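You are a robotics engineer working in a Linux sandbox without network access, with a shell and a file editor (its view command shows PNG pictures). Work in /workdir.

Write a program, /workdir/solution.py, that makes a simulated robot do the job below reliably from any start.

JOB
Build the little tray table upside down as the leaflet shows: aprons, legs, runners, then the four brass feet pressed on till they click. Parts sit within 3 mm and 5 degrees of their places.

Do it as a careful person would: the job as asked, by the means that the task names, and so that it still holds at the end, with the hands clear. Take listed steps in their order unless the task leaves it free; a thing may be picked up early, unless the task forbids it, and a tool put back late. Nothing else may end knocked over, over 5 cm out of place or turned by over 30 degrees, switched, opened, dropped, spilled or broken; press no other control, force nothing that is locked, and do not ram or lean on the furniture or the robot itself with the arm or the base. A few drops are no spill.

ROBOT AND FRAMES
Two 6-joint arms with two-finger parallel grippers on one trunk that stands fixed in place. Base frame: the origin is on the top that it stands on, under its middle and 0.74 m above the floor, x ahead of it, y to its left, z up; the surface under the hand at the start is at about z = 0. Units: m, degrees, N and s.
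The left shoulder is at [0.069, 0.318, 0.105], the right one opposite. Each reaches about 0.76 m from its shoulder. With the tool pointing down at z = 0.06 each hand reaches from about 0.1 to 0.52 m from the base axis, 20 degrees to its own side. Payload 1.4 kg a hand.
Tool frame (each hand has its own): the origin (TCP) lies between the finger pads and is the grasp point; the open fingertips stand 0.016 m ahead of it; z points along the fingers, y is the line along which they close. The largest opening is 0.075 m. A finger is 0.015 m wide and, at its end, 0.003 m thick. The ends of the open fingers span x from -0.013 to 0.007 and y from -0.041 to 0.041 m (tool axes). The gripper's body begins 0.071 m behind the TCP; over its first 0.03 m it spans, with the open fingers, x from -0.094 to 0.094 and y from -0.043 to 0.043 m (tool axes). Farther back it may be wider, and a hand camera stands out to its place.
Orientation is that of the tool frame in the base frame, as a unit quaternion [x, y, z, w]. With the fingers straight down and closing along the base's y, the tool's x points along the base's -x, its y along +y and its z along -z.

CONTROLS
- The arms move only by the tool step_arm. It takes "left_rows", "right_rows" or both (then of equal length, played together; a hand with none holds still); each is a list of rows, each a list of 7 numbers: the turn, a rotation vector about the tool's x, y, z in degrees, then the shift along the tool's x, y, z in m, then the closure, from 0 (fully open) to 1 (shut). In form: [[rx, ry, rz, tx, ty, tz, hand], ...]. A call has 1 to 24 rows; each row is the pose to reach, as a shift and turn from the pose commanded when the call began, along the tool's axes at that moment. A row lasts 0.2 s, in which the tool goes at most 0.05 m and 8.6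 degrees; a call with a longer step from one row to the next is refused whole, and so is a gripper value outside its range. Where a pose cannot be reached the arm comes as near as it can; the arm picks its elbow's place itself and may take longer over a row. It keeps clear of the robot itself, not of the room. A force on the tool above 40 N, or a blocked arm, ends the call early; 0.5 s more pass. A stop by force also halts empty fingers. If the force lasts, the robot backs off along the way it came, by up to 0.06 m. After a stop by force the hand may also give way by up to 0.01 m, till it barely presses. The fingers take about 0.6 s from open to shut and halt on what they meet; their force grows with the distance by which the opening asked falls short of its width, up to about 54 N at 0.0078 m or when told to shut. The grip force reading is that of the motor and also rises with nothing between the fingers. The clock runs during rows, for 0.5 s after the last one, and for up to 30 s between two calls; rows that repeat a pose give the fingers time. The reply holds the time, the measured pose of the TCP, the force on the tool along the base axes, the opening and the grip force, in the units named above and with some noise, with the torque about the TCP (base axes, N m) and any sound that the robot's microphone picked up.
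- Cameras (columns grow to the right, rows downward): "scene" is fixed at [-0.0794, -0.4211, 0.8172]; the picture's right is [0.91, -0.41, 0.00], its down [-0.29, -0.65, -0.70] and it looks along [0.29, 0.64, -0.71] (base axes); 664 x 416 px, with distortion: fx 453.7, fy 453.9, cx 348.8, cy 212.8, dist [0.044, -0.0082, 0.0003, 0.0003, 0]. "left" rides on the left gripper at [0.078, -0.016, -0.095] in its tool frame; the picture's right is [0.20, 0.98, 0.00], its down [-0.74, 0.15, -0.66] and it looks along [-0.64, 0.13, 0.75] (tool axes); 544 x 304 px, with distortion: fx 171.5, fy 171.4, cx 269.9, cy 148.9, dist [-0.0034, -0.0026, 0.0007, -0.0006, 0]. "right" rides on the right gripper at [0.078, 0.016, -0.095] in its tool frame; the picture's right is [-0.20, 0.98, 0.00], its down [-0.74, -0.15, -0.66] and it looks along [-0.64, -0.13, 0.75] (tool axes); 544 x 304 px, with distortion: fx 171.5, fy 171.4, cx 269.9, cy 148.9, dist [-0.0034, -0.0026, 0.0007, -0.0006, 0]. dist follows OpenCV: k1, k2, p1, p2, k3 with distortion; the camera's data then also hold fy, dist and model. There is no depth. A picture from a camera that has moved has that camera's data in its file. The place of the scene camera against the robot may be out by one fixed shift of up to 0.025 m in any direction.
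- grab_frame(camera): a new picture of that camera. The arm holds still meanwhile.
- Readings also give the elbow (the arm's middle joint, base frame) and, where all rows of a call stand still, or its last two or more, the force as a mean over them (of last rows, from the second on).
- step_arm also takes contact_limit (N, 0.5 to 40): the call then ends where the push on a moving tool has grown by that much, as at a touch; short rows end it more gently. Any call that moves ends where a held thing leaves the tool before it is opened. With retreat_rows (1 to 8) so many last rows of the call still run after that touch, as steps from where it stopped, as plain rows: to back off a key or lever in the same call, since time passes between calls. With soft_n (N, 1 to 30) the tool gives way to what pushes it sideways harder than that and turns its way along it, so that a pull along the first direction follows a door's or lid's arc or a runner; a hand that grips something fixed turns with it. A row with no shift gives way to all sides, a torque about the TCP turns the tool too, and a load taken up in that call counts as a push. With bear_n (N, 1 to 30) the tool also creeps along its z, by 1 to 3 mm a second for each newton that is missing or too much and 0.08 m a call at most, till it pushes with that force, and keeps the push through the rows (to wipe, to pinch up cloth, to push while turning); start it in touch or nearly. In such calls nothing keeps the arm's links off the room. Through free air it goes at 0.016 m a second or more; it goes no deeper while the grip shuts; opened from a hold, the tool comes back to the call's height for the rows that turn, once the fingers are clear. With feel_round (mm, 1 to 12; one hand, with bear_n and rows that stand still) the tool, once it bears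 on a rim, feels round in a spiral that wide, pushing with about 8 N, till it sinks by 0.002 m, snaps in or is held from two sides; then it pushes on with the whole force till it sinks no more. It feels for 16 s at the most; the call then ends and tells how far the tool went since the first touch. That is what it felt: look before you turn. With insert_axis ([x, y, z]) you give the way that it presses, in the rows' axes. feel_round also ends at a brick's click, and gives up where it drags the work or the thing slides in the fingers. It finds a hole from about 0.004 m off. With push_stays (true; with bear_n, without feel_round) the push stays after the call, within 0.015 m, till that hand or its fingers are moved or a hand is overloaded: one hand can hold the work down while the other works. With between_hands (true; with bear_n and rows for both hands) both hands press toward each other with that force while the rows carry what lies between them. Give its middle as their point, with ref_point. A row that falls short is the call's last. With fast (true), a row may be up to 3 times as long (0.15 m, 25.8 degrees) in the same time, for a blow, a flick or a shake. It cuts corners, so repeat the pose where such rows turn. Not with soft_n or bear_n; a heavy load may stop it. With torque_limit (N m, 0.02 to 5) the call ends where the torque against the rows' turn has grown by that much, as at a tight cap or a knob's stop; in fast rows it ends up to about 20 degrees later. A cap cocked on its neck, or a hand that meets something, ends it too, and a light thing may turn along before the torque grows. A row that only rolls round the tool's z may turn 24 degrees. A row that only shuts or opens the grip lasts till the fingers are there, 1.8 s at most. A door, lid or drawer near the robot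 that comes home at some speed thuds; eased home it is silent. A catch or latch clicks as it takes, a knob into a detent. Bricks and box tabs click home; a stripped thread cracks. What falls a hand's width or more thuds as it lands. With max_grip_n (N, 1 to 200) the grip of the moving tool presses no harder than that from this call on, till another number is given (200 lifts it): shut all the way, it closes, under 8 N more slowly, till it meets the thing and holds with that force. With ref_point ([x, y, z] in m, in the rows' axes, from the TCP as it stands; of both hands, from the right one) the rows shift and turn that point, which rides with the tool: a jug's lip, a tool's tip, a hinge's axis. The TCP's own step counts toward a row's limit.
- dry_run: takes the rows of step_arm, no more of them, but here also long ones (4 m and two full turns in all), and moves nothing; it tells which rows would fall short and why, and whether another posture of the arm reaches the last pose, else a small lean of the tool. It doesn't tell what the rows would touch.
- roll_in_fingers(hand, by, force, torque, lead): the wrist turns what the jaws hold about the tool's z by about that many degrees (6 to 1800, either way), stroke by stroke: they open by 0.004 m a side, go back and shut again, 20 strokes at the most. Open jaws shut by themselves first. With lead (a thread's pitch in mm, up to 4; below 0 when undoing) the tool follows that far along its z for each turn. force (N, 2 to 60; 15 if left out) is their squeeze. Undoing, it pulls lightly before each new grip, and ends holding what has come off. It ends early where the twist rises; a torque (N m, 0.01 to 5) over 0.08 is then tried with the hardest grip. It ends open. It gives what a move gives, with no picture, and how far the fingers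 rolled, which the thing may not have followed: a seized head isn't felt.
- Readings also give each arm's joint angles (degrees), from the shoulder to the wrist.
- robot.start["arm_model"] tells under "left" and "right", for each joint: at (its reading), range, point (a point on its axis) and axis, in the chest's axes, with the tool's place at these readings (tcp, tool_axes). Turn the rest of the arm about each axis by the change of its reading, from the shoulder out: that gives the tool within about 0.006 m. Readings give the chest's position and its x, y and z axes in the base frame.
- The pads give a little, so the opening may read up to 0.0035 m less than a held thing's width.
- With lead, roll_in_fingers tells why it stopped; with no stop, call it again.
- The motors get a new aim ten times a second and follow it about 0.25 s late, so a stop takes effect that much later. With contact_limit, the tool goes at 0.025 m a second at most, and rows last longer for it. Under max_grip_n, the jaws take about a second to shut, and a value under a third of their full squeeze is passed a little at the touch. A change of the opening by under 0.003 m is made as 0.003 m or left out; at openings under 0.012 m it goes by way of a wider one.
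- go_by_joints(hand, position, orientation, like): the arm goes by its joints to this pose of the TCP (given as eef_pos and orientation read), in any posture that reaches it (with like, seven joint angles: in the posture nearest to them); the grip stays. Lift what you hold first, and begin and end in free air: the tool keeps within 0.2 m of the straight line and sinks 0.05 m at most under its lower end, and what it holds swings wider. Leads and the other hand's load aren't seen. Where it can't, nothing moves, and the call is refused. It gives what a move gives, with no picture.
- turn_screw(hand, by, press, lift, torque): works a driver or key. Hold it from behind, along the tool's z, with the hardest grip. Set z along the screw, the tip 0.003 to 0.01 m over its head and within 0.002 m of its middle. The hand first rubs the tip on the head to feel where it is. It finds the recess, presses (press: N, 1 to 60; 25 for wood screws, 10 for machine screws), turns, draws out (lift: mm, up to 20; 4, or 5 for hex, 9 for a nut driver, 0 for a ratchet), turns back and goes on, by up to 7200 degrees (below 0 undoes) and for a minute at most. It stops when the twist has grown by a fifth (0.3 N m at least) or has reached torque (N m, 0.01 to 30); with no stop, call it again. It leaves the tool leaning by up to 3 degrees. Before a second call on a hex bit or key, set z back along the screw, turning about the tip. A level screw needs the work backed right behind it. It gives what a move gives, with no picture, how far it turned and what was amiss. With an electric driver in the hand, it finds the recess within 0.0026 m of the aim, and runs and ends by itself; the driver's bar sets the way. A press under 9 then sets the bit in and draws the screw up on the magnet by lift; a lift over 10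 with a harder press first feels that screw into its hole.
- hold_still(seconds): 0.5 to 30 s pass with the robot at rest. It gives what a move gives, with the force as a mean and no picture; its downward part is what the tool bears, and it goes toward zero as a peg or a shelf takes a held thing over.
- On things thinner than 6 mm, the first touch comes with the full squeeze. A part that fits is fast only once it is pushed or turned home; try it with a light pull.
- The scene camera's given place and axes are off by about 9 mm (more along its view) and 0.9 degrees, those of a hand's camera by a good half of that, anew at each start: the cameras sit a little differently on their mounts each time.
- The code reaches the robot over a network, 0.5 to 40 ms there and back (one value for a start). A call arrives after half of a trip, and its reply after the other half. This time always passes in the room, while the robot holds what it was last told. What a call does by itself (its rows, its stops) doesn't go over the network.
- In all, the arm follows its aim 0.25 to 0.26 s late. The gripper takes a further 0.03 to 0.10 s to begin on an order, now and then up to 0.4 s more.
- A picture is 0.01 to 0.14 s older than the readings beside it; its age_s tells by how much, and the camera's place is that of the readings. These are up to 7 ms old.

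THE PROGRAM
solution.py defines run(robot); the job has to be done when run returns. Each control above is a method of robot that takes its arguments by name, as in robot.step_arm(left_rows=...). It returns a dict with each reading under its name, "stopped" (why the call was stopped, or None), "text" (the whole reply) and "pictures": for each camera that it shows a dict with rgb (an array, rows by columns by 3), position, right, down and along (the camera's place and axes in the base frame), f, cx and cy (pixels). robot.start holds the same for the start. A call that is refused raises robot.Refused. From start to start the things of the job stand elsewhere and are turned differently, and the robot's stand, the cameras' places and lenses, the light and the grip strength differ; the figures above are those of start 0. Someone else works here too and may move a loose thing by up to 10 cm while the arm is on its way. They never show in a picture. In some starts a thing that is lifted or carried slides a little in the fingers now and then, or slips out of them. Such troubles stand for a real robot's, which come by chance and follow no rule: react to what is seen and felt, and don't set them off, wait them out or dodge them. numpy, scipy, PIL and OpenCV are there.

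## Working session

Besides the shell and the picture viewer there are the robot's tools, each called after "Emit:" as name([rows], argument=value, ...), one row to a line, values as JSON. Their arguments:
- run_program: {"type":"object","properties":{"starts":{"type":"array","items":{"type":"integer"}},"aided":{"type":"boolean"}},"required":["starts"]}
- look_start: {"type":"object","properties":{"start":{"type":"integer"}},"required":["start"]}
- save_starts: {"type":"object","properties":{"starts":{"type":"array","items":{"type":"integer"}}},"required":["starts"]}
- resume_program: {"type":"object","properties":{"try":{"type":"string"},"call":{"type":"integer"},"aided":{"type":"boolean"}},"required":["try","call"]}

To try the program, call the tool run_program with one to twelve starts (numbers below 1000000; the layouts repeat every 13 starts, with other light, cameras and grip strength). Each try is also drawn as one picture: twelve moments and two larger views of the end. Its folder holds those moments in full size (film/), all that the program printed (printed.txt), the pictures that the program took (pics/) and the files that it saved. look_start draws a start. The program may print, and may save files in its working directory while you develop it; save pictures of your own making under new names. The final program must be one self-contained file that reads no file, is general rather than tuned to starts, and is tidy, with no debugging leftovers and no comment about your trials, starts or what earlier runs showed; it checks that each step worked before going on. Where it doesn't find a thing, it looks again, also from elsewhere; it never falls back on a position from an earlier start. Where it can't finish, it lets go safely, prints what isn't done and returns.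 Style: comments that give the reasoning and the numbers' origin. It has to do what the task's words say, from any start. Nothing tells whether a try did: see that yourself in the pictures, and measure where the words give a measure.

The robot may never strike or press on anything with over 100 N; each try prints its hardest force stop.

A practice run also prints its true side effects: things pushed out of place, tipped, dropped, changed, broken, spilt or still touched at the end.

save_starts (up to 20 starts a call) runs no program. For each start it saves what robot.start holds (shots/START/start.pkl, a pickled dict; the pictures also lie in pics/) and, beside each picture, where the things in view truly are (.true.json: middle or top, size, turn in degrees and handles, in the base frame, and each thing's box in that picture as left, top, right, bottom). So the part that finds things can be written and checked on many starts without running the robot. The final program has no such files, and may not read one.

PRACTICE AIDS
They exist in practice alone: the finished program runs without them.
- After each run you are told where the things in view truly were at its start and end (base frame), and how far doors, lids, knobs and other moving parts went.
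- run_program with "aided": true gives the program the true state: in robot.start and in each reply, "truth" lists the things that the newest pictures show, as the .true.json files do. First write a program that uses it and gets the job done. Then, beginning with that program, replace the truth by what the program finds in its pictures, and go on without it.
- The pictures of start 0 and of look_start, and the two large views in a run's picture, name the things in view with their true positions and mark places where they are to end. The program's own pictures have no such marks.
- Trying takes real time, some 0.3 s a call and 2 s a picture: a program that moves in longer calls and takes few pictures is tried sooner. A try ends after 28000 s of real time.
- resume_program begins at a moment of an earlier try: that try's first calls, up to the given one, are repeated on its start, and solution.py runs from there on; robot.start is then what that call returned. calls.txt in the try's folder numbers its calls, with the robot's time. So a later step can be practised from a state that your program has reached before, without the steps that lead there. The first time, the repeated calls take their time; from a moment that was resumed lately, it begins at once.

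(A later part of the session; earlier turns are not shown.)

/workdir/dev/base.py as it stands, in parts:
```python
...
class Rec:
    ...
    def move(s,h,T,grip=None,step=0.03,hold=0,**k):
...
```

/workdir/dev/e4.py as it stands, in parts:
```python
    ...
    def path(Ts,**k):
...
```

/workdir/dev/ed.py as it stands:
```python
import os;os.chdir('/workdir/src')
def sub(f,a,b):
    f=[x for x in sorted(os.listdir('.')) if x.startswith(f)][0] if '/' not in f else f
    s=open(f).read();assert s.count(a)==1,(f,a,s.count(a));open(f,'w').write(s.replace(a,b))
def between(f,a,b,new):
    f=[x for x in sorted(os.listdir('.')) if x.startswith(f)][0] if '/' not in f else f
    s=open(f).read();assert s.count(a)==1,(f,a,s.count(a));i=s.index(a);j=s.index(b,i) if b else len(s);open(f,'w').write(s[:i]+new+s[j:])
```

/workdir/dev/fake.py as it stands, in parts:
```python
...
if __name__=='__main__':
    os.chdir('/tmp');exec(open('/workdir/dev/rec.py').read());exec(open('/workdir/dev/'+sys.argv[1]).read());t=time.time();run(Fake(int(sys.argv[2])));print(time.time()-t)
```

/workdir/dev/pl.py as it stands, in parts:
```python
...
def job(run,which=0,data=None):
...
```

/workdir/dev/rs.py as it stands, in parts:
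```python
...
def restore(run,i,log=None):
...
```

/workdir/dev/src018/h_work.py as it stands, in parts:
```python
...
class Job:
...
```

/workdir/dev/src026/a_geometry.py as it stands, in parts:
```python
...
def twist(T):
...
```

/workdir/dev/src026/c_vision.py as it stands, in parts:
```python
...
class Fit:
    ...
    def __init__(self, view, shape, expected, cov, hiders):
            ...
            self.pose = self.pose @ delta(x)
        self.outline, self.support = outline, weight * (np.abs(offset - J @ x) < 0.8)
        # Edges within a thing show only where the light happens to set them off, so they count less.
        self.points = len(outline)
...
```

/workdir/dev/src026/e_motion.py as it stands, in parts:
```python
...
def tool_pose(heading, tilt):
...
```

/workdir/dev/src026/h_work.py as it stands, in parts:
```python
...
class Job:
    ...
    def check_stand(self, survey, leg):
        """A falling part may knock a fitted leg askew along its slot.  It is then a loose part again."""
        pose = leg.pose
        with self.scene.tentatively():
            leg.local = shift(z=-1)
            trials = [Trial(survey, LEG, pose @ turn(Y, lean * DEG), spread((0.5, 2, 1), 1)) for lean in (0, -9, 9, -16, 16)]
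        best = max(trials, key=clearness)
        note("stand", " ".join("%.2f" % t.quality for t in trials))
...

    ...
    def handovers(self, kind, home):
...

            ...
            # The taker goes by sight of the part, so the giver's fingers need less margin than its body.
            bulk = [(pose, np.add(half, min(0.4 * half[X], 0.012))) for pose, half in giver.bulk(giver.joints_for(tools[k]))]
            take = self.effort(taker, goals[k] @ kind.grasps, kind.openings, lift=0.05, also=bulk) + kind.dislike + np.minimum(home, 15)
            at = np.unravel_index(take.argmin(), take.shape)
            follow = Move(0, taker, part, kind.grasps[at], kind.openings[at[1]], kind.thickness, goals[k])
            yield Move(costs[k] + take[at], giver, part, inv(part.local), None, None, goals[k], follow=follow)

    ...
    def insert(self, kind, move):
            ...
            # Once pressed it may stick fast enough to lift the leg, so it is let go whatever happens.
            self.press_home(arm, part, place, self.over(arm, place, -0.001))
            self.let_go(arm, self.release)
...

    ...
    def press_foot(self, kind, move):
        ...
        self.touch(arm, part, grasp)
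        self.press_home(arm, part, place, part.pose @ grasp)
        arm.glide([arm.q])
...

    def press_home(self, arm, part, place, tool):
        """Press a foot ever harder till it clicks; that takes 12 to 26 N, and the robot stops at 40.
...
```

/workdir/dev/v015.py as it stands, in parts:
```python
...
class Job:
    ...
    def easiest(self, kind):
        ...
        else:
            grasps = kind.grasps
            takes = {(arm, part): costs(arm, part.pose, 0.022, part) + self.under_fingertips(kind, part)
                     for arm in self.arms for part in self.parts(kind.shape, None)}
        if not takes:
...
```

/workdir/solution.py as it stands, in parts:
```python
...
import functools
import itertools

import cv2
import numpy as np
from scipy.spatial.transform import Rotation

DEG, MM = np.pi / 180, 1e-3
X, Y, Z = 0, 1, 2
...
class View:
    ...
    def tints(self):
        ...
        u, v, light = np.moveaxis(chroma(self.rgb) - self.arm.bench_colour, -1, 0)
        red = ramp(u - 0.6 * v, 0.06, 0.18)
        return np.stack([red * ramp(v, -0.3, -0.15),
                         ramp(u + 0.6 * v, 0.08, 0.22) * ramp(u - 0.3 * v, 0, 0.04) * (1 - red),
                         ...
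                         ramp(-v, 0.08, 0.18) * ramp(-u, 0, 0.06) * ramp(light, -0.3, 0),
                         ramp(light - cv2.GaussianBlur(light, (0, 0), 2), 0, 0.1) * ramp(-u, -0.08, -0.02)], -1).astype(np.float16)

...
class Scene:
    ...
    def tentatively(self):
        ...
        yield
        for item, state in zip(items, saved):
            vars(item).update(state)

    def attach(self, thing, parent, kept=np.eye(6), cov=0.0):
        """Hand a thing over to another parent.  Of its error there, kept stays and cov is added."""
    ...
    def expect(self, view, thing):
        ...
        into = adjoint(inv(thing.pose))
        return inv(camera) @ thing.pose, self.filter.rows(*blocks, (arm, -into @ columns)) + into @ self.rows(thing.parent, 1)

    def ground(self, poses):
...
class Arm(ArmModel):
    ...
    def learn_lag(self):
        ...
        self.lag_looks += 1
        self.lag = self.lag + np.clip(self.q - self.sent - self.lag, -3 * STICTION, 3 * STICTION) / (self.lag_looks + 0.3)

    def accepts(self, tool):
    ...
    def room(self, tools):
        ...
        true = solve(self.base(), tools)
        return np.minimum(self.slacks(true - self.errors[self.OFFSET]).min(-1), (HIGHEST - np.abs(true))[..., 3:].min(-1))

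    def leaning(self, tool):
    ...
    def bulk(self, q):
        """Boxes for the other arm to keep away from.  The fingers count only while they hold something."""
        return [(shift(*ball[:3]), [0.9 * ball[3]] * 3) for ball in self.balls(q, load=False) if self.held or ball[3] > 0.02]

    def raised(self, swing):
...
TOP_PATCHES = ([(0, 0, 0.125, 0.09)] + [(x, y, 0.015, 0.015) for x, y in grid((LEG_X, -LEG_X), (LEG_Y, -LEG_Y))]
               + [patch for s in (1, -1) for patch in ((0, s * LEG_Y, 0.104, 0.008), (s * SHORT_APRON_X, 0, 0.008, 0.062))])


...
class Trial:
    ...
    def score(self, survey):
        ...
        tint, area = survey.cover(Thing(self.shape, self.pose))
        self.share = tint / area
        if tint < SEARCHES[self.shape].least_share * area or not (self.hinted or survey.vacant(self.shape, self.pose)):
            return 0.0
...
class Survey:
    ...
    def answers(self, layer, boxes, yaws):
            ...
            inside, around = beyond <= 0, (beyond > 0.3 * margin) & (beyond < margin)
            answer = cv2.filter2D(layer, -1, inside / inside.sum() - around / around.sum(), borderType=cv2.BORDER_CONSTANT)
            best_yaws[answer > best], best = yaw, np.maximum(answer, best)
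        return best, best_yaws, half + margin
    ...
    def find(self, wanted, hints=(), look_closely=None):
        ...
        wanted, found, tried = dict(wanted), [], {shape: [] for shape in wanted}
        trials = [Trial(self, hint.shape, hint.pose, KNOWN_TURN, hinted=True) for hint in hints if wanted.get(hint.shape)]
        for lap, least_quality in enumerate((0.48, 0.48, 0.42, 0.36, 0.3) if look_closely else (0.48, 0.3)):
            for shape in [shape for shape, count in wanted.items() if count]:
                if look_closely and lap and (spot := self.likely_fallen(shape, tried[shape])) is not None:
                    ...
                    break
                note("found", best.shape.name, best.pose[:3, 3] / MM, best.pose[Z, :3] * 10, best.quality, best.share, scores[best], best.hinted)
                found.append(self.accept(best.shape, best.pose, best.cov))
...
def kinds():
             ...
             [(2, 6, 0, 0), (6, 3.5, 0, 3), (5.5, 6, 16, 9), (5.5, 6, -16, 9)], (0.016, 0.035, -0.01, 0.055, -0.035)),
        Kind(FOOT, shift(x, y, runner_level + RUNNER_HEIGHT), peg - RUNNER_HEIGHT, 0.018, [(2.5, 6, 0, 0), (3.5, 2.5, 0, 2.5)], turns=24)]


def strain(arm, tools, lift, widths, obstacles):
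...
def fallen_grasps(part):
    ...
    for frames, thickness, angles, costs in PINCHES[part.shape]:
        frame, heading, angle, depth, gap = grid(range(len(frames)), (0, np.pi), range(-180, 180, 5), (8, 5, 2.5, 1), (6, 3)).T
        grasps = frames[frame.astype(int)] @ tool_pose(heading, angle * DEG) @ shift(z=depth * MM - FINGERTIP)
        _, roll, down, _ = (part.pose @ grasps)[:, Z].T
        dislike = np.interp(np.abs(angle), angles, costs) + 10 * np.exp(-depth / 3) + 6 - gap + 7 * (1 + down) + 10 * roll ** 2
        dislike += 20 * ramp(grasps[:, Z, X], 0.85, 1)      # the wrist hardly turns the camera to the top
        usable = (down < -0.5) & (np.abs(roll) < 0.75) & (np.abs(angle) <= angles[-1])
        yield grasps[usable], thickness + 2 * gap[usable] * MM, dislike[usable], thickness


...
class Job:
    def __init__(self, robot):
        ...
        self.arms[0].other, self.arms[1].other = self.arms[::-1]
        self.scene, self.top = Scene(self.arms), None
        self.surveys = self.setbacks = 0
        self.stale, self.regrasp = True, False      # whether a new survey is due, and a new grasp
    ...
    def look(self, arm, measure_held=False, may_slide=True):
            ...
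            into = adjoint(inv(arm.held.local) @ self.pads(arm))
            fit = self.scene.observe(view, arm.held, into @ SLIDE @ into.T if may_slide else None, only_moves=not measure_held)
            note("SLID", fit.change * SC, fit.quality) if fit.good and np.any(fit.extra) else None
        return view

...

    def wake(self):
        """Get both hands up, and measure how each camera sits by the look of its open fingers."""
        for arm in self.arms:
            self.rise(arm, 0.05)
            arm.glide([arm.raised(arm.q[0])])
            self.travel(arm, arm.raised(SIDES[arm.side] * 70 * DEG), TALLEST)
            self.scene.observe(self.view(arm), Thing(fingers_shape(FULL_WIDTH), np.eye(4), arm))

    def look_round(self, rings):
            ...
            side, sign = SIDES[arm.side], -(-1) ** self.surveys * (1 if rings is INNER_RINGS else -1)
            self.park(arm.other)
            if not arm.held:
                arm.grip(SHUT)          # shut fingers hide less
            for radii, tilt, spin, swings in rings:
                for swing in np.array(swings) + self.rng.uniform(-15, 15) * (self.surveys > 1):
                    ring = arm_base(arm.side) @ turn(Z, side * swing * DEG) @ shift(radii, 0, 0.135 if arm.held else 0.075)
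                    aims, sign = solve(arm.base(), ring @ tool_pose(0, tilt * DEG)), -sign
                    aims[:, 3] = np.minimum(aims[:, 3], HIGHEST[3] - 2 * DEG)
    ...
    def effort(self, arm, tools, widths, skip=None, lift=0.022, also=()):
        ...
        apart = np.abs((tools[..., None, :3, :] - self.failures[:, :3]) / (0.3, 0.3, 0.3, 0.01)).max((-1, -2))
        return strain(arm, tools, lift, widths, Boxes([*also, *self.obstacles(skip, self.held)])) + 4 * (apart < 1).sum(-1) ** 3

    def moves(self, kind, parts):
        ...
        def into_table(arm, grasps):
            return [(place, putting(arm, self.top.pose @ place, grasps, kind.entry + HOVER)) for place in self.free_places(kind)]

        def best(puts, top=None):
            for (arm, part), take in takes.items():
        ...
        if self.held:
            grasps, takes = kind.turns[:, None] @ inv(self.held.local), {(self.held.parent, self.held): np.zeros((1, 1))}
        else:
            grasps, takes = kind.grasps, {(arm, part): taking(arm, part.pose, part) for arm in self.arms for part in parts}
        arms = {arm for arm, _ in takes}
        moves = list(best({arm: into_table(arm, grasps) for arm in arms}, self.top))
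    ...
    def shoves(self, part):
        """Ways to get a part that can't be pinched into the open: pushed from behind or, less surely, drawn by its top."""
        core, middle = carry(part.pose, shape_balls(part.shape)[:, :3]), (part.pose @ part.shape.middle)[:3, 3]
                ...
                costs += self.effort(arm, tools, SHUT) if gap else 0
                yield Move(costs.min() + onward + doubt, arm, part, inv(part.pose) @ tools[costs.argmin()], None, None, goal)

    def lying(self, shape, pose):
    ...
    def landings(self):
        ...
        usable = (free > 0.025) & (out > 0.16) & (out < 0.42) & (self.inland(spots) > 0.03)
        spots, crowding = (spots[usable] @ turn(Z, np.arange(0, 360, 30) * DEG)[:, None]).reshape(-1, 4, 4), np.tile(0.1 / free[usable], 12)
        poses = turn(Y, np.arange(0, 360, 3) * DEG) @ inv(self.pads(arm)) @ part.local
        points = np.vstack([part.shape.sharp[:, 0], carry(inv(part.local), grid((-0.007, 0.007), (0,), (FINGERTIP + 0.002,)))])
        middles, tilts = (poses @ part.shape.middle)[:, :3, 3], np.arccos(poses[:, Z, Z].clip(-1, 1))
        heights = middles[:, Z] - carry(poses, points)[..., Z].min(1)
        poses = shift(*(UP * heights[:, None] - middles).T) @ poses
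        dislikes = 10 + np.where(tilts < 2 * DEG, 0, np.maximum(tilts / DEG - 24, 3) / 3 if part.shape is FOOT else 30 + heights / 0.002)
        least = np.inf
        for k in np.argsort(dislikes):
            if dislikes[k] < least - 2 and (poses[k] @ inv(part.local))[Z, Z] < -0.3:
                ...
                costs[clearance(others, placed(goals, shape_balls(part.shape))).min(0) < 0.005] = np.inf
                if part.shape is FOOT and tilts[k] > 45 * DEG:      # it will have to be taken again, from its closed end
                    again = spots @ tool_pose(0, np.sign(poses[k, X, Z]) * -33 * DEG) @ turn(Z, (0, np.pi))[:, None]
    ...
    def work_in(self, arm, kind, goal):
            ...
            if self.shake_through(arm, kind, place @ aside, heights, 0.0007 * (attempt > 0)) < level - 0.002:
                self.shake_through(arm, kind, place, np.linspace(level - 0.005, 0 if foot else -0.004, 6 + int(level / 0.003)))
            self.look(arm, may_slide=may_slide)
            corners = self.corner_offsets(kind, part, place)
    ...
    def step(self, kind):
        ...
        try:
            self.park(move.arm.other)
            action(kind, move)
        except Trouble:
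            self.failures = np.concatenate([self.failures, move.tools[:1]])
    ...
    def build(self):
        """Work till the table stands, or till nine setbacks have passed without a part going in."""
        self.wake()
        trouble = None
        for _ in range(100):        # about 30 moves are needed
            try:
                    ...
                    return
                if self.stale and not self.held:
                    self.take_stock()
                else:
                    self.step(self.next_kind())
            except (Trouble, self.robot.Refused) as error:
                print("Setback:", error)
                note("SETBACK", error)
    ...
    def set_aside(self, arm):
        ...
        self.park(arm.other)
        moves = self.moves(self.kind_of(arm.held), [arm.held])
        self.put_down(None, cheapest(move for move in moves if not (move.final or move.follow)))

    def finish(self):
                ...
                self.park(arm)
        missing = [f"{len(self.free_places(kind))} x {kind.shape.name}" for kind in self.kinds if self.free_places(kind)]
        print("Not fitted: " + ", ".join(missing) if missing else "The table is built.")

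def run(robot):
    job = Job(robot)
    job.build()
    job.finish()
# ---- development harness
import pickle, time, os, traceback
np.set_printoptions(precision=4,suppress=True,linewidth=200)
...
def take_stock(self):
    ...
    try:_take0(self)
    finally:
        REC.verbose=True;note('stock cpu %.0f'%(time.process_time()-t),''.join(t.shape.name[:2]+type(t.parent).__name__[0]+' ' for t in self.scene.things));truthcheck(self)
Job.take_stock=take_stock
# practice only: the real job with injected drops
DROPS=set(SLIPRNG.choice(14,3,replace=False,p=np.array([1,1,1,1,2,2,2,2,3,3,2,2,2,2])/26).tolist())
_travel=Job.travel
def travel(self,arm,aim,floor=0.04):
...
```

```bash
cd /workdir/dev; cat > e.tmp <<'EOF'
import sys;sys.path.insert(0,'/workdir/dev')
from ed import *
sub('a','''import itertools

import cv2
''','''import itertools
import os

os.environ.setdefault("OPENBLAS_NUM_THREADS", "1")      # the matrices are too small to gain from threads

import cv2
''')
sub('c','''        red = ramp(u - 0.6 * v, 0.06, 0.18)
''','''        red, ridge = ramp(u - 0.6 * v, 0.06, 0.18), light - cv2.GaussianBlur(light, (0, 0), 2)
''')
sub('c','''ramp(light - cv2.GaussianBlur(light, (0, 0), 2), 0, 0.1) * ramp(-u''','''ramp(ridge, 0, 0.1) * ramp(-u''')
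sub('d','''        return inv(camera) @ thing.pose, self.filter.rows(*blocks, (arm, -into @ columns)) + into @ self.rows(thing.parent, 1)
''','''        J = self.filter.rows(*blocks, (arm, -into @ columns)) + into @ self.rows(thing.parent, 1)
        return inv(camera) @ thing.pose, J
''')
sub('d','''        yield
        for item, state in zip(items, saved):
            vars(item).update(state)
''','''        try:
            yield
        finally:
            for item, state in zip(items, saved):
                vars(item).update(state)
''')
sub('e','''        self.lag = self.lag + np.clip(self.q - self.sent - self.lag, -3 * STICTION, 3 * STICTION) / (self.lag_looks + 0.3)
''','''        news = np.clip(self.q - self.sent - self.lag, -3 * STICTION, 3 * STICTION)
        self.lag = self.lag + news / (self.lag_looks + 0.3)
''')
sub('e','''        return np.minimum(self.slacks(true - self.errors[self.OFFSET]).min(-1), (HIGHEST - np.abs(true))[..., 3:].min(-1))
''','''        wrist = (HIGHEST - np.abs(true))[..., 3:].min(-1)
        return np.minimum(self.slacks(true - self.errors[self.OFFSET]).min(-1), wrist)
''')
sub('e','''        return [(shift(*ball[:3]), [0.9 * ball[3]] * 3) for ball in self.balls(q, load=False) if self.held or ball[3] > 0.02]
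''','''        return [(shift(*centre), [0.9 * radius] * 3) for *centre, radius in self.balls(q, load=False)
                if self.held or radius > 0.02]
''')
sub('f','''               + [patch for s in (1, -1) for patch in ((0, s * LEG_Y, 0.104, 0.008), (s * SHORT_APRON_X, 0, 0.008, 0.062))])
''','''               + [(0, y, 0.104, 0.008) for y in (LEG_Y, -LEG_Y)]
               + [(x, 0, 0.008, 0.062) for x in (SHORT_APRON_X, -SHORT_APRON_X)])
''')
sub('f','''            answer = cv2.filter2D(layer, -1, inside / inside.sum() - around / around.sum(), borderType=cv2.BORDER_CONSTANT)
''','''            kernel = inside / inside.sum() - around / around.sum()
            answer = cv2.filter2D(layer, -1, kernel, borderType=cv2.BORDER_CONSTANT)
''')
sub('f','''        trials = [Trial(self, hint.shape, hint.pose, KNOWN_TURN, hinted=True) for hint in hints if wanted.get(hint.shape)]
''','''        trials = [Trial(self, hint.shape, hint.pose, KNOWN_TURN, hinted=True)
                  for hint in hints if wanted.get(hint.shape)]
''')
sub('f','''        self.share = tint / area
''','')
sub('f',''' best.quality, best.share, scores''',''' best.quality, scores''')
sub('g','''        Kind(FOOT, shift(x, y, runner_level + RUNNER_HEIGHT), peg - RUNNER_HEIGHT, 0.018, [(2.5, 6, 0, 0), (3.5, 2.5, 0, 2.5)], turns=24)]
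''','''        Kind(FOOT, shift(x, y, runner_level + RUNNER_HEIGHT), peg - RUNNER_HEIGHT, 0.018,
             [(2.5, 6, 0, 0), (3.5, 2.5, 0, 2.5)], turns=24)]
''')
sub('g','''        frame, heading, angle, depth, gap = grid(range(len(frames)), (0, np.pi), range(-180, 180, 5), (8, 5, 2.5, 1), (6, 3)).T
''','''        frame, heading, angle, depth, gap = grid(range(len(frames)), (0, np.pi), range(-180, 180, 5),
                                                 (8, 5, 2.5, 1), (6, 3)).T
''')
sub('g','''        dislike = np.interp(np.abs(angle), angles, costs) + 10 * np.exp(-depth / 3) + 6 - gap + 7 * (1 + down) + 10 * roll ** 2
        dislike += 20 * ramp(grasps[:, Z, X], 0.85, 1)      # the wrist hardly turns the camera to the top
''','''        dislike = np.interp(np.abs(angle), angles, costs)
        dislike += 10 * np.exp(-depth / 3) + 6 - gap        # a deep hold and a wide gap are the surest
        dislike += 7 * (1 + down) + 10 * roll ** 2          # so are fingers that point straight down
        dislike += 20 * ramp(grasps[:, Z, X], 0.85, 1)      # the wrist hardly turns the camera to the top
''')
sub('h','''            fit = self.scene.observe(view, arm.held, into @ SLIDE @ into.T if may_slide else None, only_moves=not measure_held)
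            note("SLID", fit.change * SC, fit.quality) if fit.good and np.any(fit.extra) else None
''','''            slide = into @ SLIDE @ into.T if may_slide else None
            self.scene.observe(view, arm.held, slide, only_moves=not measure_held)
''')
sub('h','''                    ring = arm_base(arm.side) @ turn(Z, side * swing * DEG) @ shift(radii, 0, 0.135 if arm.held else 0.075)
''','''                    ring = arm_base(arm.side) @ turn(Z, side * swing * DEG) @ shift(radii, 0, height)
''')
sub('h','''            self.park(arm.other)
            if not arm.held:
                arm.grip(SHUT)          # shut fingers hide less
''','''            height = 0.135 if arm.held else 0.075       # above the shoulder
            self.park(arm.other)
            if not arm.held:
                arm.grip(SHUT)          # shut fingers hide less
''')
sub('h','''        pose = leg.pose
        with self.scene.tentatively():
            leg.local = shift(z=-1)
            trials = [Trial(survey, LEG, pose @ turn(Y, lean * DEG), spread((0.5, 2, 1), 1)) for lean in (0, -9, 9, -16, 16)]
''','''        poses = leg.pose @ turn(Y, np.array([0, -9, 9, -16, 16]) * DEG)
        with self.scene.tentatively():
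            leg.local = shift(z=-1)         # out of the way of the trials
            trials = [Trial(survey, LEG, pose, spread((0.5, 2, 1), 1)) for pose in poses]
''')
sub('h','''        return strain(arm, tools, lift, widths, Boxes([*also, *self.obstacles(skip, self.held)])) + 4 * (apart < 1).sum(-1) ** 3
''','''        obstacles = Boxes([*also, *self.obstacles(skip, self.held)])
        return strain(arm, tools, lift, widths, obstacles) + 4 * (apart < 1).sum(-1) ** 3
''')
sub('h','''            return [(place, putting(arm, self.top.pose @ place, grasps, kind.entry + HOVER)) for place in self.free_places(kind)]
''','''            return [(place, putting(arm, self.top.pose @ place, grasps, kind.entry + HOVER))
                    for place in self.free_places(kind)]
''')
sub('h','''            grasps, takes = kind.turns[:, None] @ inv(self.held.local), {(self.held.parent, self.held): np.zeros((1, 1))}
''','''            grasps = kind.turns[:, None] @ inv(self.held.local)
            takes = {(self.held.parent, self.held): np.zeros((1, 1))}
''')
sub('h','''            grasps, takes = kind.grasps, {(arm, part): taking(arm, part.pose, part) for arm in self.arms for part in parts}
''','''            grasps = kind.grasps
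            takes = {(arm, part): taking(arm, part.pose, part) for arm in self.arms for part in parts}
''')
sub('h','''Ways to get a part that can't be pinched into the open: pushed from behind or, less surely, drawn by its top.''','''Ways to get a part that can't be pinched into the open: pushed or, less surely, drawn by its top.''')
sub('h','''                yield Move(costs.min() + onward + doubt, arm, part, inv(part.pose) @ tools[costs.argmin()], None, None, goal)
''','''                grasp = inv(part.pose) @ tools[costs.argmin()]
                yield Move(costs.min() + onward + doubt, arm, part, grasp, None, None, goal)
''')
sub('h','''            bulk = [(pose, np.add(half, min(0.4 * half[X], 0.012))) for pose, half in giver.bulk(giver.joints_for(tools[k]))]
            take = self.effort(taker, goals[k] @ kind.grasps, kind.openings, lift=0.05, also=bulk) + kind.dislike + np.minimum(home, 15)
''','''            bulk = [(pose, np.add(half, min(0.4 * half[X], 0.012)))
                    for pose, half in giver.bulk(giver.joints_for(tools[k]))]
            take = self.effort(taker, goals[k] @ kind.grasps, kind.openings, lift=0.05, also=bulk)
            take += kind.dislike + np.minimum(home, 15)
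''')
sub('h','''        spots, crowding = (spots[usable] @ turn(Z, np.arange(0, 360, 30) * DEG)[:, None]).reshape(-1, 4, 4), np.tile(0.1 / free[usable], 12)
''','''        spots = (spots[usable] @ turn(Z, np.arange(0, 360, 30) * DEG)[:, None]).reshape(-1, 4, 4)
        crowding = np.tile(0.1 / free[usable], 12)
''')
sub('h','''        points = np.vstack([part.shape.sharp[:, 0], carry(inv(part.local), grid((-0.007, 0.007), (0,), (FINGERTIP + 0.002,)))])
''','''        tips = carry(inv(part.local), grid((-0.007, 0.007), (0,), (FINGERTIP + 0.002,)))
        points = np.vstack([part.shape.sharp[:, 0], tips])
''')
sub('h','''        dislikes = 10 + np.where(tilts < 2 * DEG, 0, np.maximum(tilts / DEG - 24, 3) / 3 if part.shape is FOOT else 30 + heights / 0.002)
        least = np.inf
''','''        tipped = np.maximum(tilts / DEG - 24, 3) / 3 if part.shape is FOOT else 30 + heights / 0.002
        dislikes, least = 10 + np.where(tilts < 2 * DEG, 0, tipped), np.inf
''')
sub('h','''# it will have to be taken again, from its closed end''','''# it must be taken again, from its closed end''')
sub('h','''                self.shake_through(arm, kind, place, np.linspace(level - 0.005, 0 if foot else -0.004, 6 + int(level / 0.003)))
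''','''                heights = np.linspace(level - 0.005, 0 if foot else -0.004, 6 + int(level / 0.003))
                self.shake_through(arm, kind, place, heights)
''')
sub('h','''        missing = [f"{len(self.free_places(kind))} x {kind.shape.name}" for kind in self.kinds if self.free_places(kind)]
''','''        missing = [f"{count} x {kind.shape.name}" for kind in self.kinds if (count := len(self.free_places(kind)))]
''')
# waking inside the guarded loop
sub('h','''    def wake(self):
        """Get both hands up, and measure how each camera sits by the look of its open fingers."""
        for arm in self.arms:
            self.rise(arm, 0.05)
            arm.glide([arm.raised(arm.q[0])])
            self.travel(arm, arm.raised(SIDES[arm.side] * 70 * DEG), TALLEST)
            self.scene.observe(self.view(arm), Thing(fingers_shape(FULL_WIDTH), np.eye(4), arm))
''','''    def wake(self, arm):
        """Get a hand up, and measure how its camera sits by the look of its open fingers."""
        self.rise(arm, 0.05)
        arm.glide([arm.raised(arm.q[0])])
        self.travel(arm, arm.raised(SIDES[arm.side] * 70 * DEG), TALLEST)
        self.scene.observe(self.view(arm), Thing(fingers_shape(FULL_WIDTH), np.eye(4), arm))
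        self.asleep.remove(arm)
''')
sub('h','''        self.scene, self.top = Scene(self.arms), None
''','''        self.scene, self.top, self.asleep = Scene(self.arms), None, list(self.arms)
''')
sub('h','''        self.wake()
        trouble = None
''','''        trouble = None
''')
sub('h','''                if self.stale and not self.held:
                    self.take_stock()
''','''                if self.asleep:
                    self.wake(self.asleep[0])
                elif self.stale and not self.held:
                    self.take_stock()
''')
sub('h','''            except (Trouble, self.robot.Refused) as error:
''','''            except (Trouble, self.robot.Refused, np.linalg.LinAlgError) as error:
''')
sub('h','''        try:
            self.park(move.arm.other)
''','''        print(f"{move.arm.side} hand, {kind.shape.name}: {action.__name__.replace('_', ' ')}")
        try:
            self.park(move.arm.other)
''')
sub('h','''        moves = self.moves(self.kind_of(arm.held), [arm.held])
        self.put_down(None, cheapest(move for move in moves if not (move.final or move.follow)))
''','''        moves = [move for move in self.moves(self.kind_of(arm.held), [arm.held]) if not (move.final or move.follow)]
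        if moves:
            self.put_down(None, cheapest(moves))
''')
sub('h','''    job.build()
    job.finish()''','''    try:
        job.build()
    finally:
        job.finish()''')
EOF
python3 e.tmp; cat > final.py <<'EOF'
import glob,re,ast,builtins
s=''.join(open(f).read() for f in sorted(glob.glob('/workdir/src/*.py')))
s=''.join(l for l in s.splitlines(True) if not re.match(r'\s*note\(',l))
open('/workdir/solution.py','w').write(s.rstrip()+'\n')
tree=ast.parse(s)
for i,l in enumerate(s.splitlines(),1):
    if len(l)>120 or l!=l.rstrip():print('line',i,len(l))
loads={n.id for n in ast.walk(tree) if isinstance(n,ast.Name) and isinstance(n.ctx,ast.Load)}
attrs={n.attr for n in ast.walk(tree) if isinstance(n,ast.Attribute) and isinstance(n.ctx,ast.Load)}
stores={n.id for n in ast.walk(tree) if isinstance(n,ast.Name) and isinstance(n.ctx,ast.Store)}|{n.name for n in ast.walk(tree) if isinstance(n,(ast.FunctionDef,ast.ClassDef,ast.ExceptHandler))}|{n.arg for n in ast.walk(tree) if isinstance(n,ast.arg)}|{(a.asname or a.name) for n in ast.walk(tree) if isinstance(n,(ast.Import,ast.ImportFrom)) for a in n.names}
print('undefined',loads-stores-set(dir(builtins)));print('unused',stores-loads-attrs)
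print('unused attrs',{n.attr for n in ast.walk(tree) if isinstance(n,ast.Attribute) and isinstance(n.ctx,ast.Store)}-attrs)
for f in ast.walk(tree):
    if isinstance(f,ast.FunctionDef):
        st={n.id for n in ast.walk(f) if isinstance(n,ast.Name) and isinstance(n.ctx,ast.Store)}|{a.arg for a in f.args.args};ld={n.id for n in ast.walk(f) if isinstance(n,ast.Name) and isinstance(n.ctx,ast.Load)}
        if st-ld-{'_','self'}:print(f.name,st-ld-{'_','self'})
print(len(s.splitlines()),'lines')
EOF
python3 final.py; grep -n -B3 -A3 "^# ----" ../solution.py | cut -c1-80 | head -90; cat pl.py; cat fake.py
```

```text
undefined set()
unused {None, '_', '__len__', 'run'}
unused attrs set()
press_home {'part'}
2398 lines
24-UP = np.array([0.0, 0.0, 1.0])
25-
26-
27:# ---------------------------------------------------------------------------
28-
29-def turn(axis, angle):
30-    """The pose(s) turned by angle about a coordinate axis."""
--
127-        return ((enter < leave) & (enter < 1) & (leave > 0)).any(0)
128-
129-
130:# --------------------------------------------------------------------------
131-# The six joints are counted alike for both arms: swing, shoulder, elbow, wr
132-# and spin.  Link lengths and ranges are those of robot.start["arm_model"].
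133-
--
188-    return torques
189-
190-
191:# --------------------------------------------------------------------------
192-# All sizes were measured from close pictures of the parts.  A part's origin
193-# underside, x runs along it (for a leg, along its slot) and z is up as it w
194-
--
430-LONG_APRON, SHORT_APRON = apron_shape("long apron", 0.1, 0.0427), apron_shap
431-
432-
433:# --------------------------------------------------------------------------
434-
435-EDGE_STEP = 0.08        # a step in log colour that is as likely an edge as 
436-EDGE_ERROR = 0.6        # px; well above the scatter of single points, since
--
632-        self.change = twist(inv(expected) @ self.pose)
633-        self.surprise = np.sqrt(self.change @ information @ self.change)
634-        self.merit = self.quality - 0.005 * self.surprise ** 2
635:# --------------------------------------------------------------------------
636-
637-class Filter:
638-    """One Kalman filter over everything.  Each owner keeps its own mean and
--
881-        if fit.good and not (only_moves and fit is still):
882-            self.believe(fit)
883-        return fit
884:# --------------------------------------------------------------------------
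885-
886-FULL_WIDTH, SHUT, FINGERTIP = 0.075, 0.004, 0.016
887-# How far a joint may stand from its aim before its motor overcomes the fric
--
1174-        raise Trouble("no free way")
1175-
1176-
1177:# -------------------------------------------------------------------------
1178-
1179-def silhouette(view, boxes):
1180-    """The pixels that these boxes (base frame) cover in a view."""
--
1497-                        self.scene.remove(leg)
1498-                        self.accept(LEG, shift(*leg.pose[:3, 3]) @ turn(Z, 
1499-                    return
1500:# -------------------------------------------------------------------------
1501-
1502-TILTS = np.arange(-25, 31, 5) * DEG     # forward, the camera sinks; backwa
1503-TIP_HALF = 0.006                        # half the width of a fingertip
--
1621-
1622-def cheapest(moves):
1623-    return min(moves, key=lambda move: move.cost)
1624:# -------------------------------------------------------------------------
1625-
1626-NUDGE = spread((0, 0, 3), (3, 3, 0))                # a part on the bench t
1627-TOP_NUDGE = spread((0, 0, 1), (2, 2, 0))
# the whole plan on a recorded survey, with moves taken as done
from sv import *
import lib,resource
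from fake import Fake
def job(run,which=0,data=None):
    log,wake,out=data or surveys(run);R=Fake(0);R.start=dict(log[0][2]);R.dry_run=lambda **k:dict(text='ok');R.go_by_joints=lambda **k:dict(R.start,stopped=None)
    J=Job(R);arms={a.side:a for a in J.arms}
    for i,s,p,w,t in wake:J.scene.observe(View(withrgb(p),arms[s],w),Thing(fingers_shape(FULL_WIDTH),np.eye(4),arms[s]))
    V=[];J.truth=[]
    for i,s,p,w,tr in out[which]:
        v=View(withrgb(p),arms[s],w);v.mask_gripper();V.append(v)
        J.truth+=[t for t in tr if not any(o['name']==t['name'] and norm(np.subtract(o['centre'],t['centre']))<.004 for o in J.truth)]
    cut=[i for i in range(1,len(V)) if V[i].arm.side=='left' and V[i-1].arm.side=='right'][0]
    for s,a in arms.items():a.bench_colour=bench_colour([v for v in V[:cut] if v.arm is a])
    J.look_round=lambda rings:V[:cut] if rings is INNER_RINGS else V[cut:]
    return J
def cached(run):
    f=f'/tmp/job_{run}.pkl'
    if not os.path.exists(f) or '-f' in sys.argv:
        J=job(run);t=time.time();J.take_stock();print(run,'stock %.0f'%(time.time()-t),len(J.scene.things))
        pickle.dump(([a.errors for a in J.arms],[(t.shape.name,t.pose) for t in J.scene.things]),open(f,'wb'))
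    E,T=pickle.load(open(f,'rb'));log0=next(stream(f'../runs/{run}/log.pkl'));R=Fake(0);R.start=dict(log0[2]);R.dry_run=lambda **k:dict(text='ok');R.go_by_joints=lambda **k:dict(R.start,stopped=None)
    J=Job(R);ALL={s.name:s for s in SEARCHES}
    for a,e in zip(J.arms,E):a.errors=e;a.width=.02
    for n,P in T:J.scene.add(ALL[n],P,spread(.2,1))
    J.top=J.parts(TOP,None)[0];return J
if __name__=='__main__':
  for run in [r for a in sys.argv[1:] if a[0]!='-' for r in RUNS(a)]:
    J=cached(run);print(run)
    for n in range(40):
        kind=J.next_kind()
        if kind is None:break
        t=time.time()
        try:m=J.choose(kind)
        except Trouble as e:print('   !!!',e);break
        g=twist(inv(tool_pose(0,0))@m.grasp)*SC;tip=(m.grasp@shift(z=FINGERTIP))[:3,3]/MM
        print('   %-11s %s %s cost %.1f tip %s tilt %.0f open %.0f %s cpu %.1f'%(kind.shape.name,m.arm.side[0],(m.part.pose[:2,3]/MM).round(),m.cost,tip.round(),np.arcsin(m.grasp[2,0])/DEG,m.opening/MM,'' if m.final else 'VIA %s'%(m.goal[:3,3]/MM).round(),time.time()-t))
        if m.final:m.part.local=m.goal;m.part.parent=J.top
        else:m.part.local=m.goal
  print('rss',resource.getrusage(0).ru_maxrss/1024)
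# kinematic stand-in, to catch programming errors before a run
from lib import *
class Fake:
    class Refused(Exception):pass
    def __init__(s,n):
        s.start=pickle.load(open(f'/workdir/shots/{n}/start.pkl','rb'));s.T={h:read(s.start,h) for h in SIDES};s.w={h:.075 for h in SIDES};s.t=0;s.rows=0
    def reply(s):
        r=dict(s.start);r['stopped']=None;r['clock']=s.t
        for h in SIDES:r[h+'_eef_pos']=s.T[h][:3,3].tolist();r[h+'_orientation']=Rotation.from_matrix(s.T[h][:3,:3]).as_quat().tolist();r[h+'_width']=s.w[h]
        return r
    def step_arm(s,**k):
        for h in SIDES:
            if h+'_rows' in k:
                R=k[h+'_rows'];assert len(R)<=24;P=s.T[h]
                for r in R:
                    T=s.T[h]@delta(np.array(r[:6])*np.repeat([DEG,1],3));d=twist(inv(P)@T);assert norm(d[:3])<8.6*DEG and norm(d[3:])<.05,d;P=T
                s.T[h]=P;s.w[h]=.075*(1-R[-1][6]);s.t+=.2*len(R)+.5
        return s.reply()
    def dry_run(s,**k):print('dry');return dict(text='ok')
    def go_by_joints(s,**k):return s.reply()
    def grab_frame(s,camera):
        if camera!='scene':print(camera,s.T[camera][:3,3],solve(arm_base(camera),s.T[camera]).__truediv__(DEG).round())
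        return dict(pictures=s.start['pictures'])
if __name__=='__main__':
    os.chdir('/tmp');exec(open('/workdir/dev/rec.py').read());exec(open('/workdir/dev/'+sys.argv[1]).read());t=time.time();run(Fake(int(sys.argv[2])));print(time.time()-t)
```

```bash
cd /workdir/dev; cat > e.tmp <<'EOF'
import sys;sys.path.insert(0,'/workdir/dev')
from ed import *
sub('h','def press_home(self, arm, part, place, tool)','def press_home(self, arm, place, tool)')
sub('h','self.press_home(arm, part, place, self.over','self.press_home(arm, place, self.over')
sub('h','self.press_home(arm, part, place, part.pose','self.press_home(arm, place, part.pose')
sub('c','''        self.outline, self.support = outline, weight * (np.abs(offset - J @ x) < 0.8)
''','''        support = weight * (np.abs(offset - J @ x) < 0.8)
        note_fit(self, outline, support)
''') if 0 else None
EOF
python3 e.tmp; sed -i "s|^s=''.join(open(f).read() for|s='\\\\n\\\\n'.join(open(f).read().strip()+'\\\\n' for|" final.py; python3 final.py; cat > t.py <<'EOF'
from rs import *
J=restore('025_start73',2);J.look_closely=lambda spot:list(next(iter(J.groups[2:]),[]))
J.surveys=2;t=time.time();J.take_stock();print(time.time()-t,[(t.shape.name,type(t.parent).__name__,(t.pose[:3,3]*1e3).round(),round(t.pose[2,2],2)) for t in J.scene.things if t.shape is LEG])
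m=J.choose(J.next_kind());print(m.arm.side,m.cost,m.part.pose[:3,3],m.final,m.goal[:3,3],twist(inv(tool_pose(0,0))@m.grasp)*lib.SC)
EOF
(timeout 400 python3 t.py > o1.tmp 2>&1 & timeout 400 python3 pf.py 3 1 > o2.tmp 2>&1; wait); tail -5 o1.tmp | cut -c1-600; tail -8 o2.tmp | cut -c1-250
```

```text
undefined set()
unused {None, '_', 'run', '__len__'}
unused attrs set()
2406 lines
    ~~~~~~~~~~~^^^^^^^^^^^^^^^^^^^^^^^^^^^^^^^^
  File "/workdir/src/f_finding.py", line 311, in find
    note("found", best.shape.name, best.pose[:3, 3] / MM, best.pose[Z, :3] * 10, best.quality, scores[best], best.hinted)
    ^^^^
NameError: name 'note' is not defined. Did you mean: 'None'?
38 long apron [303 238  22] on top take l c11 t0|hand l c5 t90 [ 350 -200  100]|IN r c1 t20 cpu 8
38 short apron [282  19   9]  take l c14 t5|hand l c3 t90 [ 350 -200  100]|IN r c0 t15 cpu 10
38 leg [323 276  29] on top take l c33 t29|put0 l c3 t65|take l c0 t0|IN l c0 t0 cpu 7
38 runner [245  17  25]  take r c11 t0|hand r c8 t78 [200  50 100]|IN l c0 t5 cpu 20
38 foot [197 520  14]  take l c27 t25|put27 l c13 t43|take l c2 t10|IN l c1 t10 cpu 20
```

```bash
cd /workdir/dev; sed -i '1a lib.note=lambda *a:None' t.py; timeout 400 python3 t.py 2>&1 | tail -5 | cut -c1-600; grep -n "note\|SC\b\|truth" ../solution.py; sed -n 2255,2406p ../solution.py
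```

```text
197.10022044181824 [('leg', 'NoneType', array([347., 335.,  14.]), np.float64(0.96)), ('leg', 'NoneType', array([364., 585.,   5.]), np.float64(1.0)), ('leg', 'NoneType', array([368., 657.,   4.]), np.float64(1.0)), ('leg', 'NoneType', array([117., 321.,  12.]), np.float64(-0.02))]
left 0.12394497505087104 [0.3474 0.3347 0.0139] True [-0.082 -0.066  0.011] [  0.    5.    0.   -0.    0.  -73.5]
        self.press_home(arm, place, part.pose @ grasp)
        arm.glide([arm.q])
        self.rise(arm, 0.03)
        self.tick_off(arm, kind, part, place)

    def shove(self, _, move):
        """The soft arm trails its aim, so that goes 8 mm farther.  On top of the part, it presses with 6 N."""
        arm, part, way = move.arm, move.part, (move.goal - move.part.pose)[:3, 3]
        self.touch(arm, part, move.grasp)
        tools = shift(*np.outer(way + 0.008 * unit(way), np.linspace(0, 1, 20))) @ part.pose @ move.grasp
        tips = (tools @ shift(z=FINGERTIP))[:, :3, 3]
        newtons = 6 * (norm(tips[0, :2] - (part.pose @ part.shape.middle)[:2, 3]) < 0.004)
        aims = np.array([arm.pressing(tool, tip, newtons) for tool, tip in zip(tools, tips)])
        arm.ease_to(aims[0])
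        arm.play(aims)
        arm.glide([arm.q])
        self.rise(arm, 0.03)
        self.lose_sight_of(move)

    def distrust(self, move):
        self.failures = np.concatenate([self.failures, move.tools[:1]])

    def lose_sight_of(self, move):
        """A part that has been tipped over or shoved must be found again, and shouldn't go round in circles."""
        self.scene.remove(move.part)
        self.distrust(move)
        self.setbacks += 1
        self.stale = True

    def press_home(self, arm, place, tool):
        """Press a foot ever harder till it clicks; that takes 12 to 26 N, and the robot stops at 40.

        The legs stand loose and tip over at 1 cm, so the aim is moved against any lean.
        """
        point, aside = (self.top.pose @ place)[:3, 3], np.zeros(2)
        for newtons in (10, 14, 18, 22, 26, 30, 33):
            with contextlib.suppress(Trouble):
                arm.ease_to(arm.pressing(shift(*aside) @ tool, point, newtons))
            lean = (carry(arm.pose @ inv(tool), point[None])[0] - point)[:2]
            if arm.snapped or norm(lean) > 0.005:
                break
            aside -= 0.7 * lean

    def tick_off(self, arm, kind, part, place):
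        """Count a part as fitted if it is seen to be seated or, for a foot, was heard to click."""
        if not (arm.snapped if kind.shape is FOOT else self.seat(kind, part) is not None):
            raise Trouble(f"a {kind.shape.name} isn't seated")
        self.scene.attach(part, self.top)
        if kind.shape is FOOT:
            part.local = place
        self.setbacks = 0

    def put_down(self, _, move):
        """A part that has slid in the fingers lands early.  After a setback, 2 cm of that are put up with."""
        arm, part = move.arm, move.part
        self.travel(arm, arm.joints_for(arm.leaning(shift(z=0.04) @ move.goal @ inv(part.local))))
        self.look(arm, may_slide=part.shape is not FOOT)
        for height, stride in ((0.006, 0.005), (-0.003, 0.002)):
            arm.go(shift(z=height) @ move.goal @ inv(part.local), stride, settle=height < 0)
            early = (part.pose - move.goal)[Z, 3] - max(height, 0)
            if early > (0.02 if self.setbacks else 0.006):
                raise Trouble("something is in the way on the bench")
        self.let_go(arm, self.release)
        if early > 0.003 or move.goal[Z, Z] < np.cos(2 * DEG):
            self.lose_sight_of(move)

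    def let_go(self, arm, opening, keeper=None):
        """Take the push off, open, and rise."""
        part, arm.held, self.regrasp = arm.held, None, self.regrasp and bool(keeper)
        self.scene.attach(part, keeper, cov=spread(0.7, 0.7))
        arm.glide([arm.q])
        arm.grip(opening)
        self.rise(arm, 0.065 if part.shape is LEG else 0.03)

    # The whole of it

    def recover(self, trouble):
        """Get the hands clear.  What is still held gets a new grasp, unless it is the top that was missed."""
        self.stale = True
        for arm in sorted(self.arms, key=lambda arm: bool(arm.held)):
            if arm.held and arm.width < 0.004:
                self.scene.remove(arm.held)
                arm.held = None
            if arm.pose[Z, 3] < 0.2:
                self.rise(arm, 0.05)
        self.regrasp = bool(self.held) and (self.regrasp or not isinstance(trouble, Lost))
        if self.held and not self.regrasp:
            self.find_top(Survey(self.scene, self.look_round(INNER_RINGS)))

    def step(self, kind):
        move = self.choose(kind)
        if self.held:
            action = self.insert if move.final else self.hand_over if move.follow else self.put_down
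        elif move.opening is None:
            action = self.shove
        else:
            action = self.pick if self.seat(kind, move.part) is None else self.press_foot
        print(f"{move.arm.side} hand, {kind.shape.name}: {action.__name__.replace('_', ' ')}")
        try:
            self.park(move.arm.other)
            action(kind, move)
        except Trouble:
            self.distrust(move)
            raise

    def build(self):
        """Work till the table stands, or till nine setbacks have passed without a part going in."""
        trouble = None
        for _ in range(100):        # about 30 moves are needed
            try:
                if trouble:
                    self.recover(trouble)
                trouble = None
                if self.next_kind() is None or self.setbacks >= 9:
                    return
                if self.asleep:
                    self.wake(self.asleep[0])
                elif self.stale and not self.held:
                    self.take_stock()
                else:
                    self.step(self.next_kind())
            except (Trouble, self.robot.Refused, np.linalg.LinAlgError) as error:
                print("Setback:", error)
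                trouble = error
                self.setbacks += 1

    def set_aside(self, arm):
        self.regrasp = True
        self.park(arm.other)
        moves = [move for move in self.moves(self.kind_of(arm.held), [arm.held]) if not (move.final or move.follow)]
        if moves:
            self.put_down(None, cheapest(moves))

    def finish(self):
        """Take the hands away, empty, and tell what isn't done."""
        for arm in self.arms:
            with contextlib.suppress(Trouble, self.robot.Refused):
                if arm.pose[Z, 3] < 0.2:
                    self.rise(arm, 0.05)
                if arm.held:
                    self.set_aside(arm)
                self.park(arm)
        missing = [f"{count} x {kind.shape.name}" for kind in self.kinds if (count := len(self.free_places(kind)))]
        print("Not fitted: " + ", ".join(missing) if missing else "The table is built.")


def run(robot):
    job = Job(robot)
    try:
        job.build()
    finally:
        job.finish()
```

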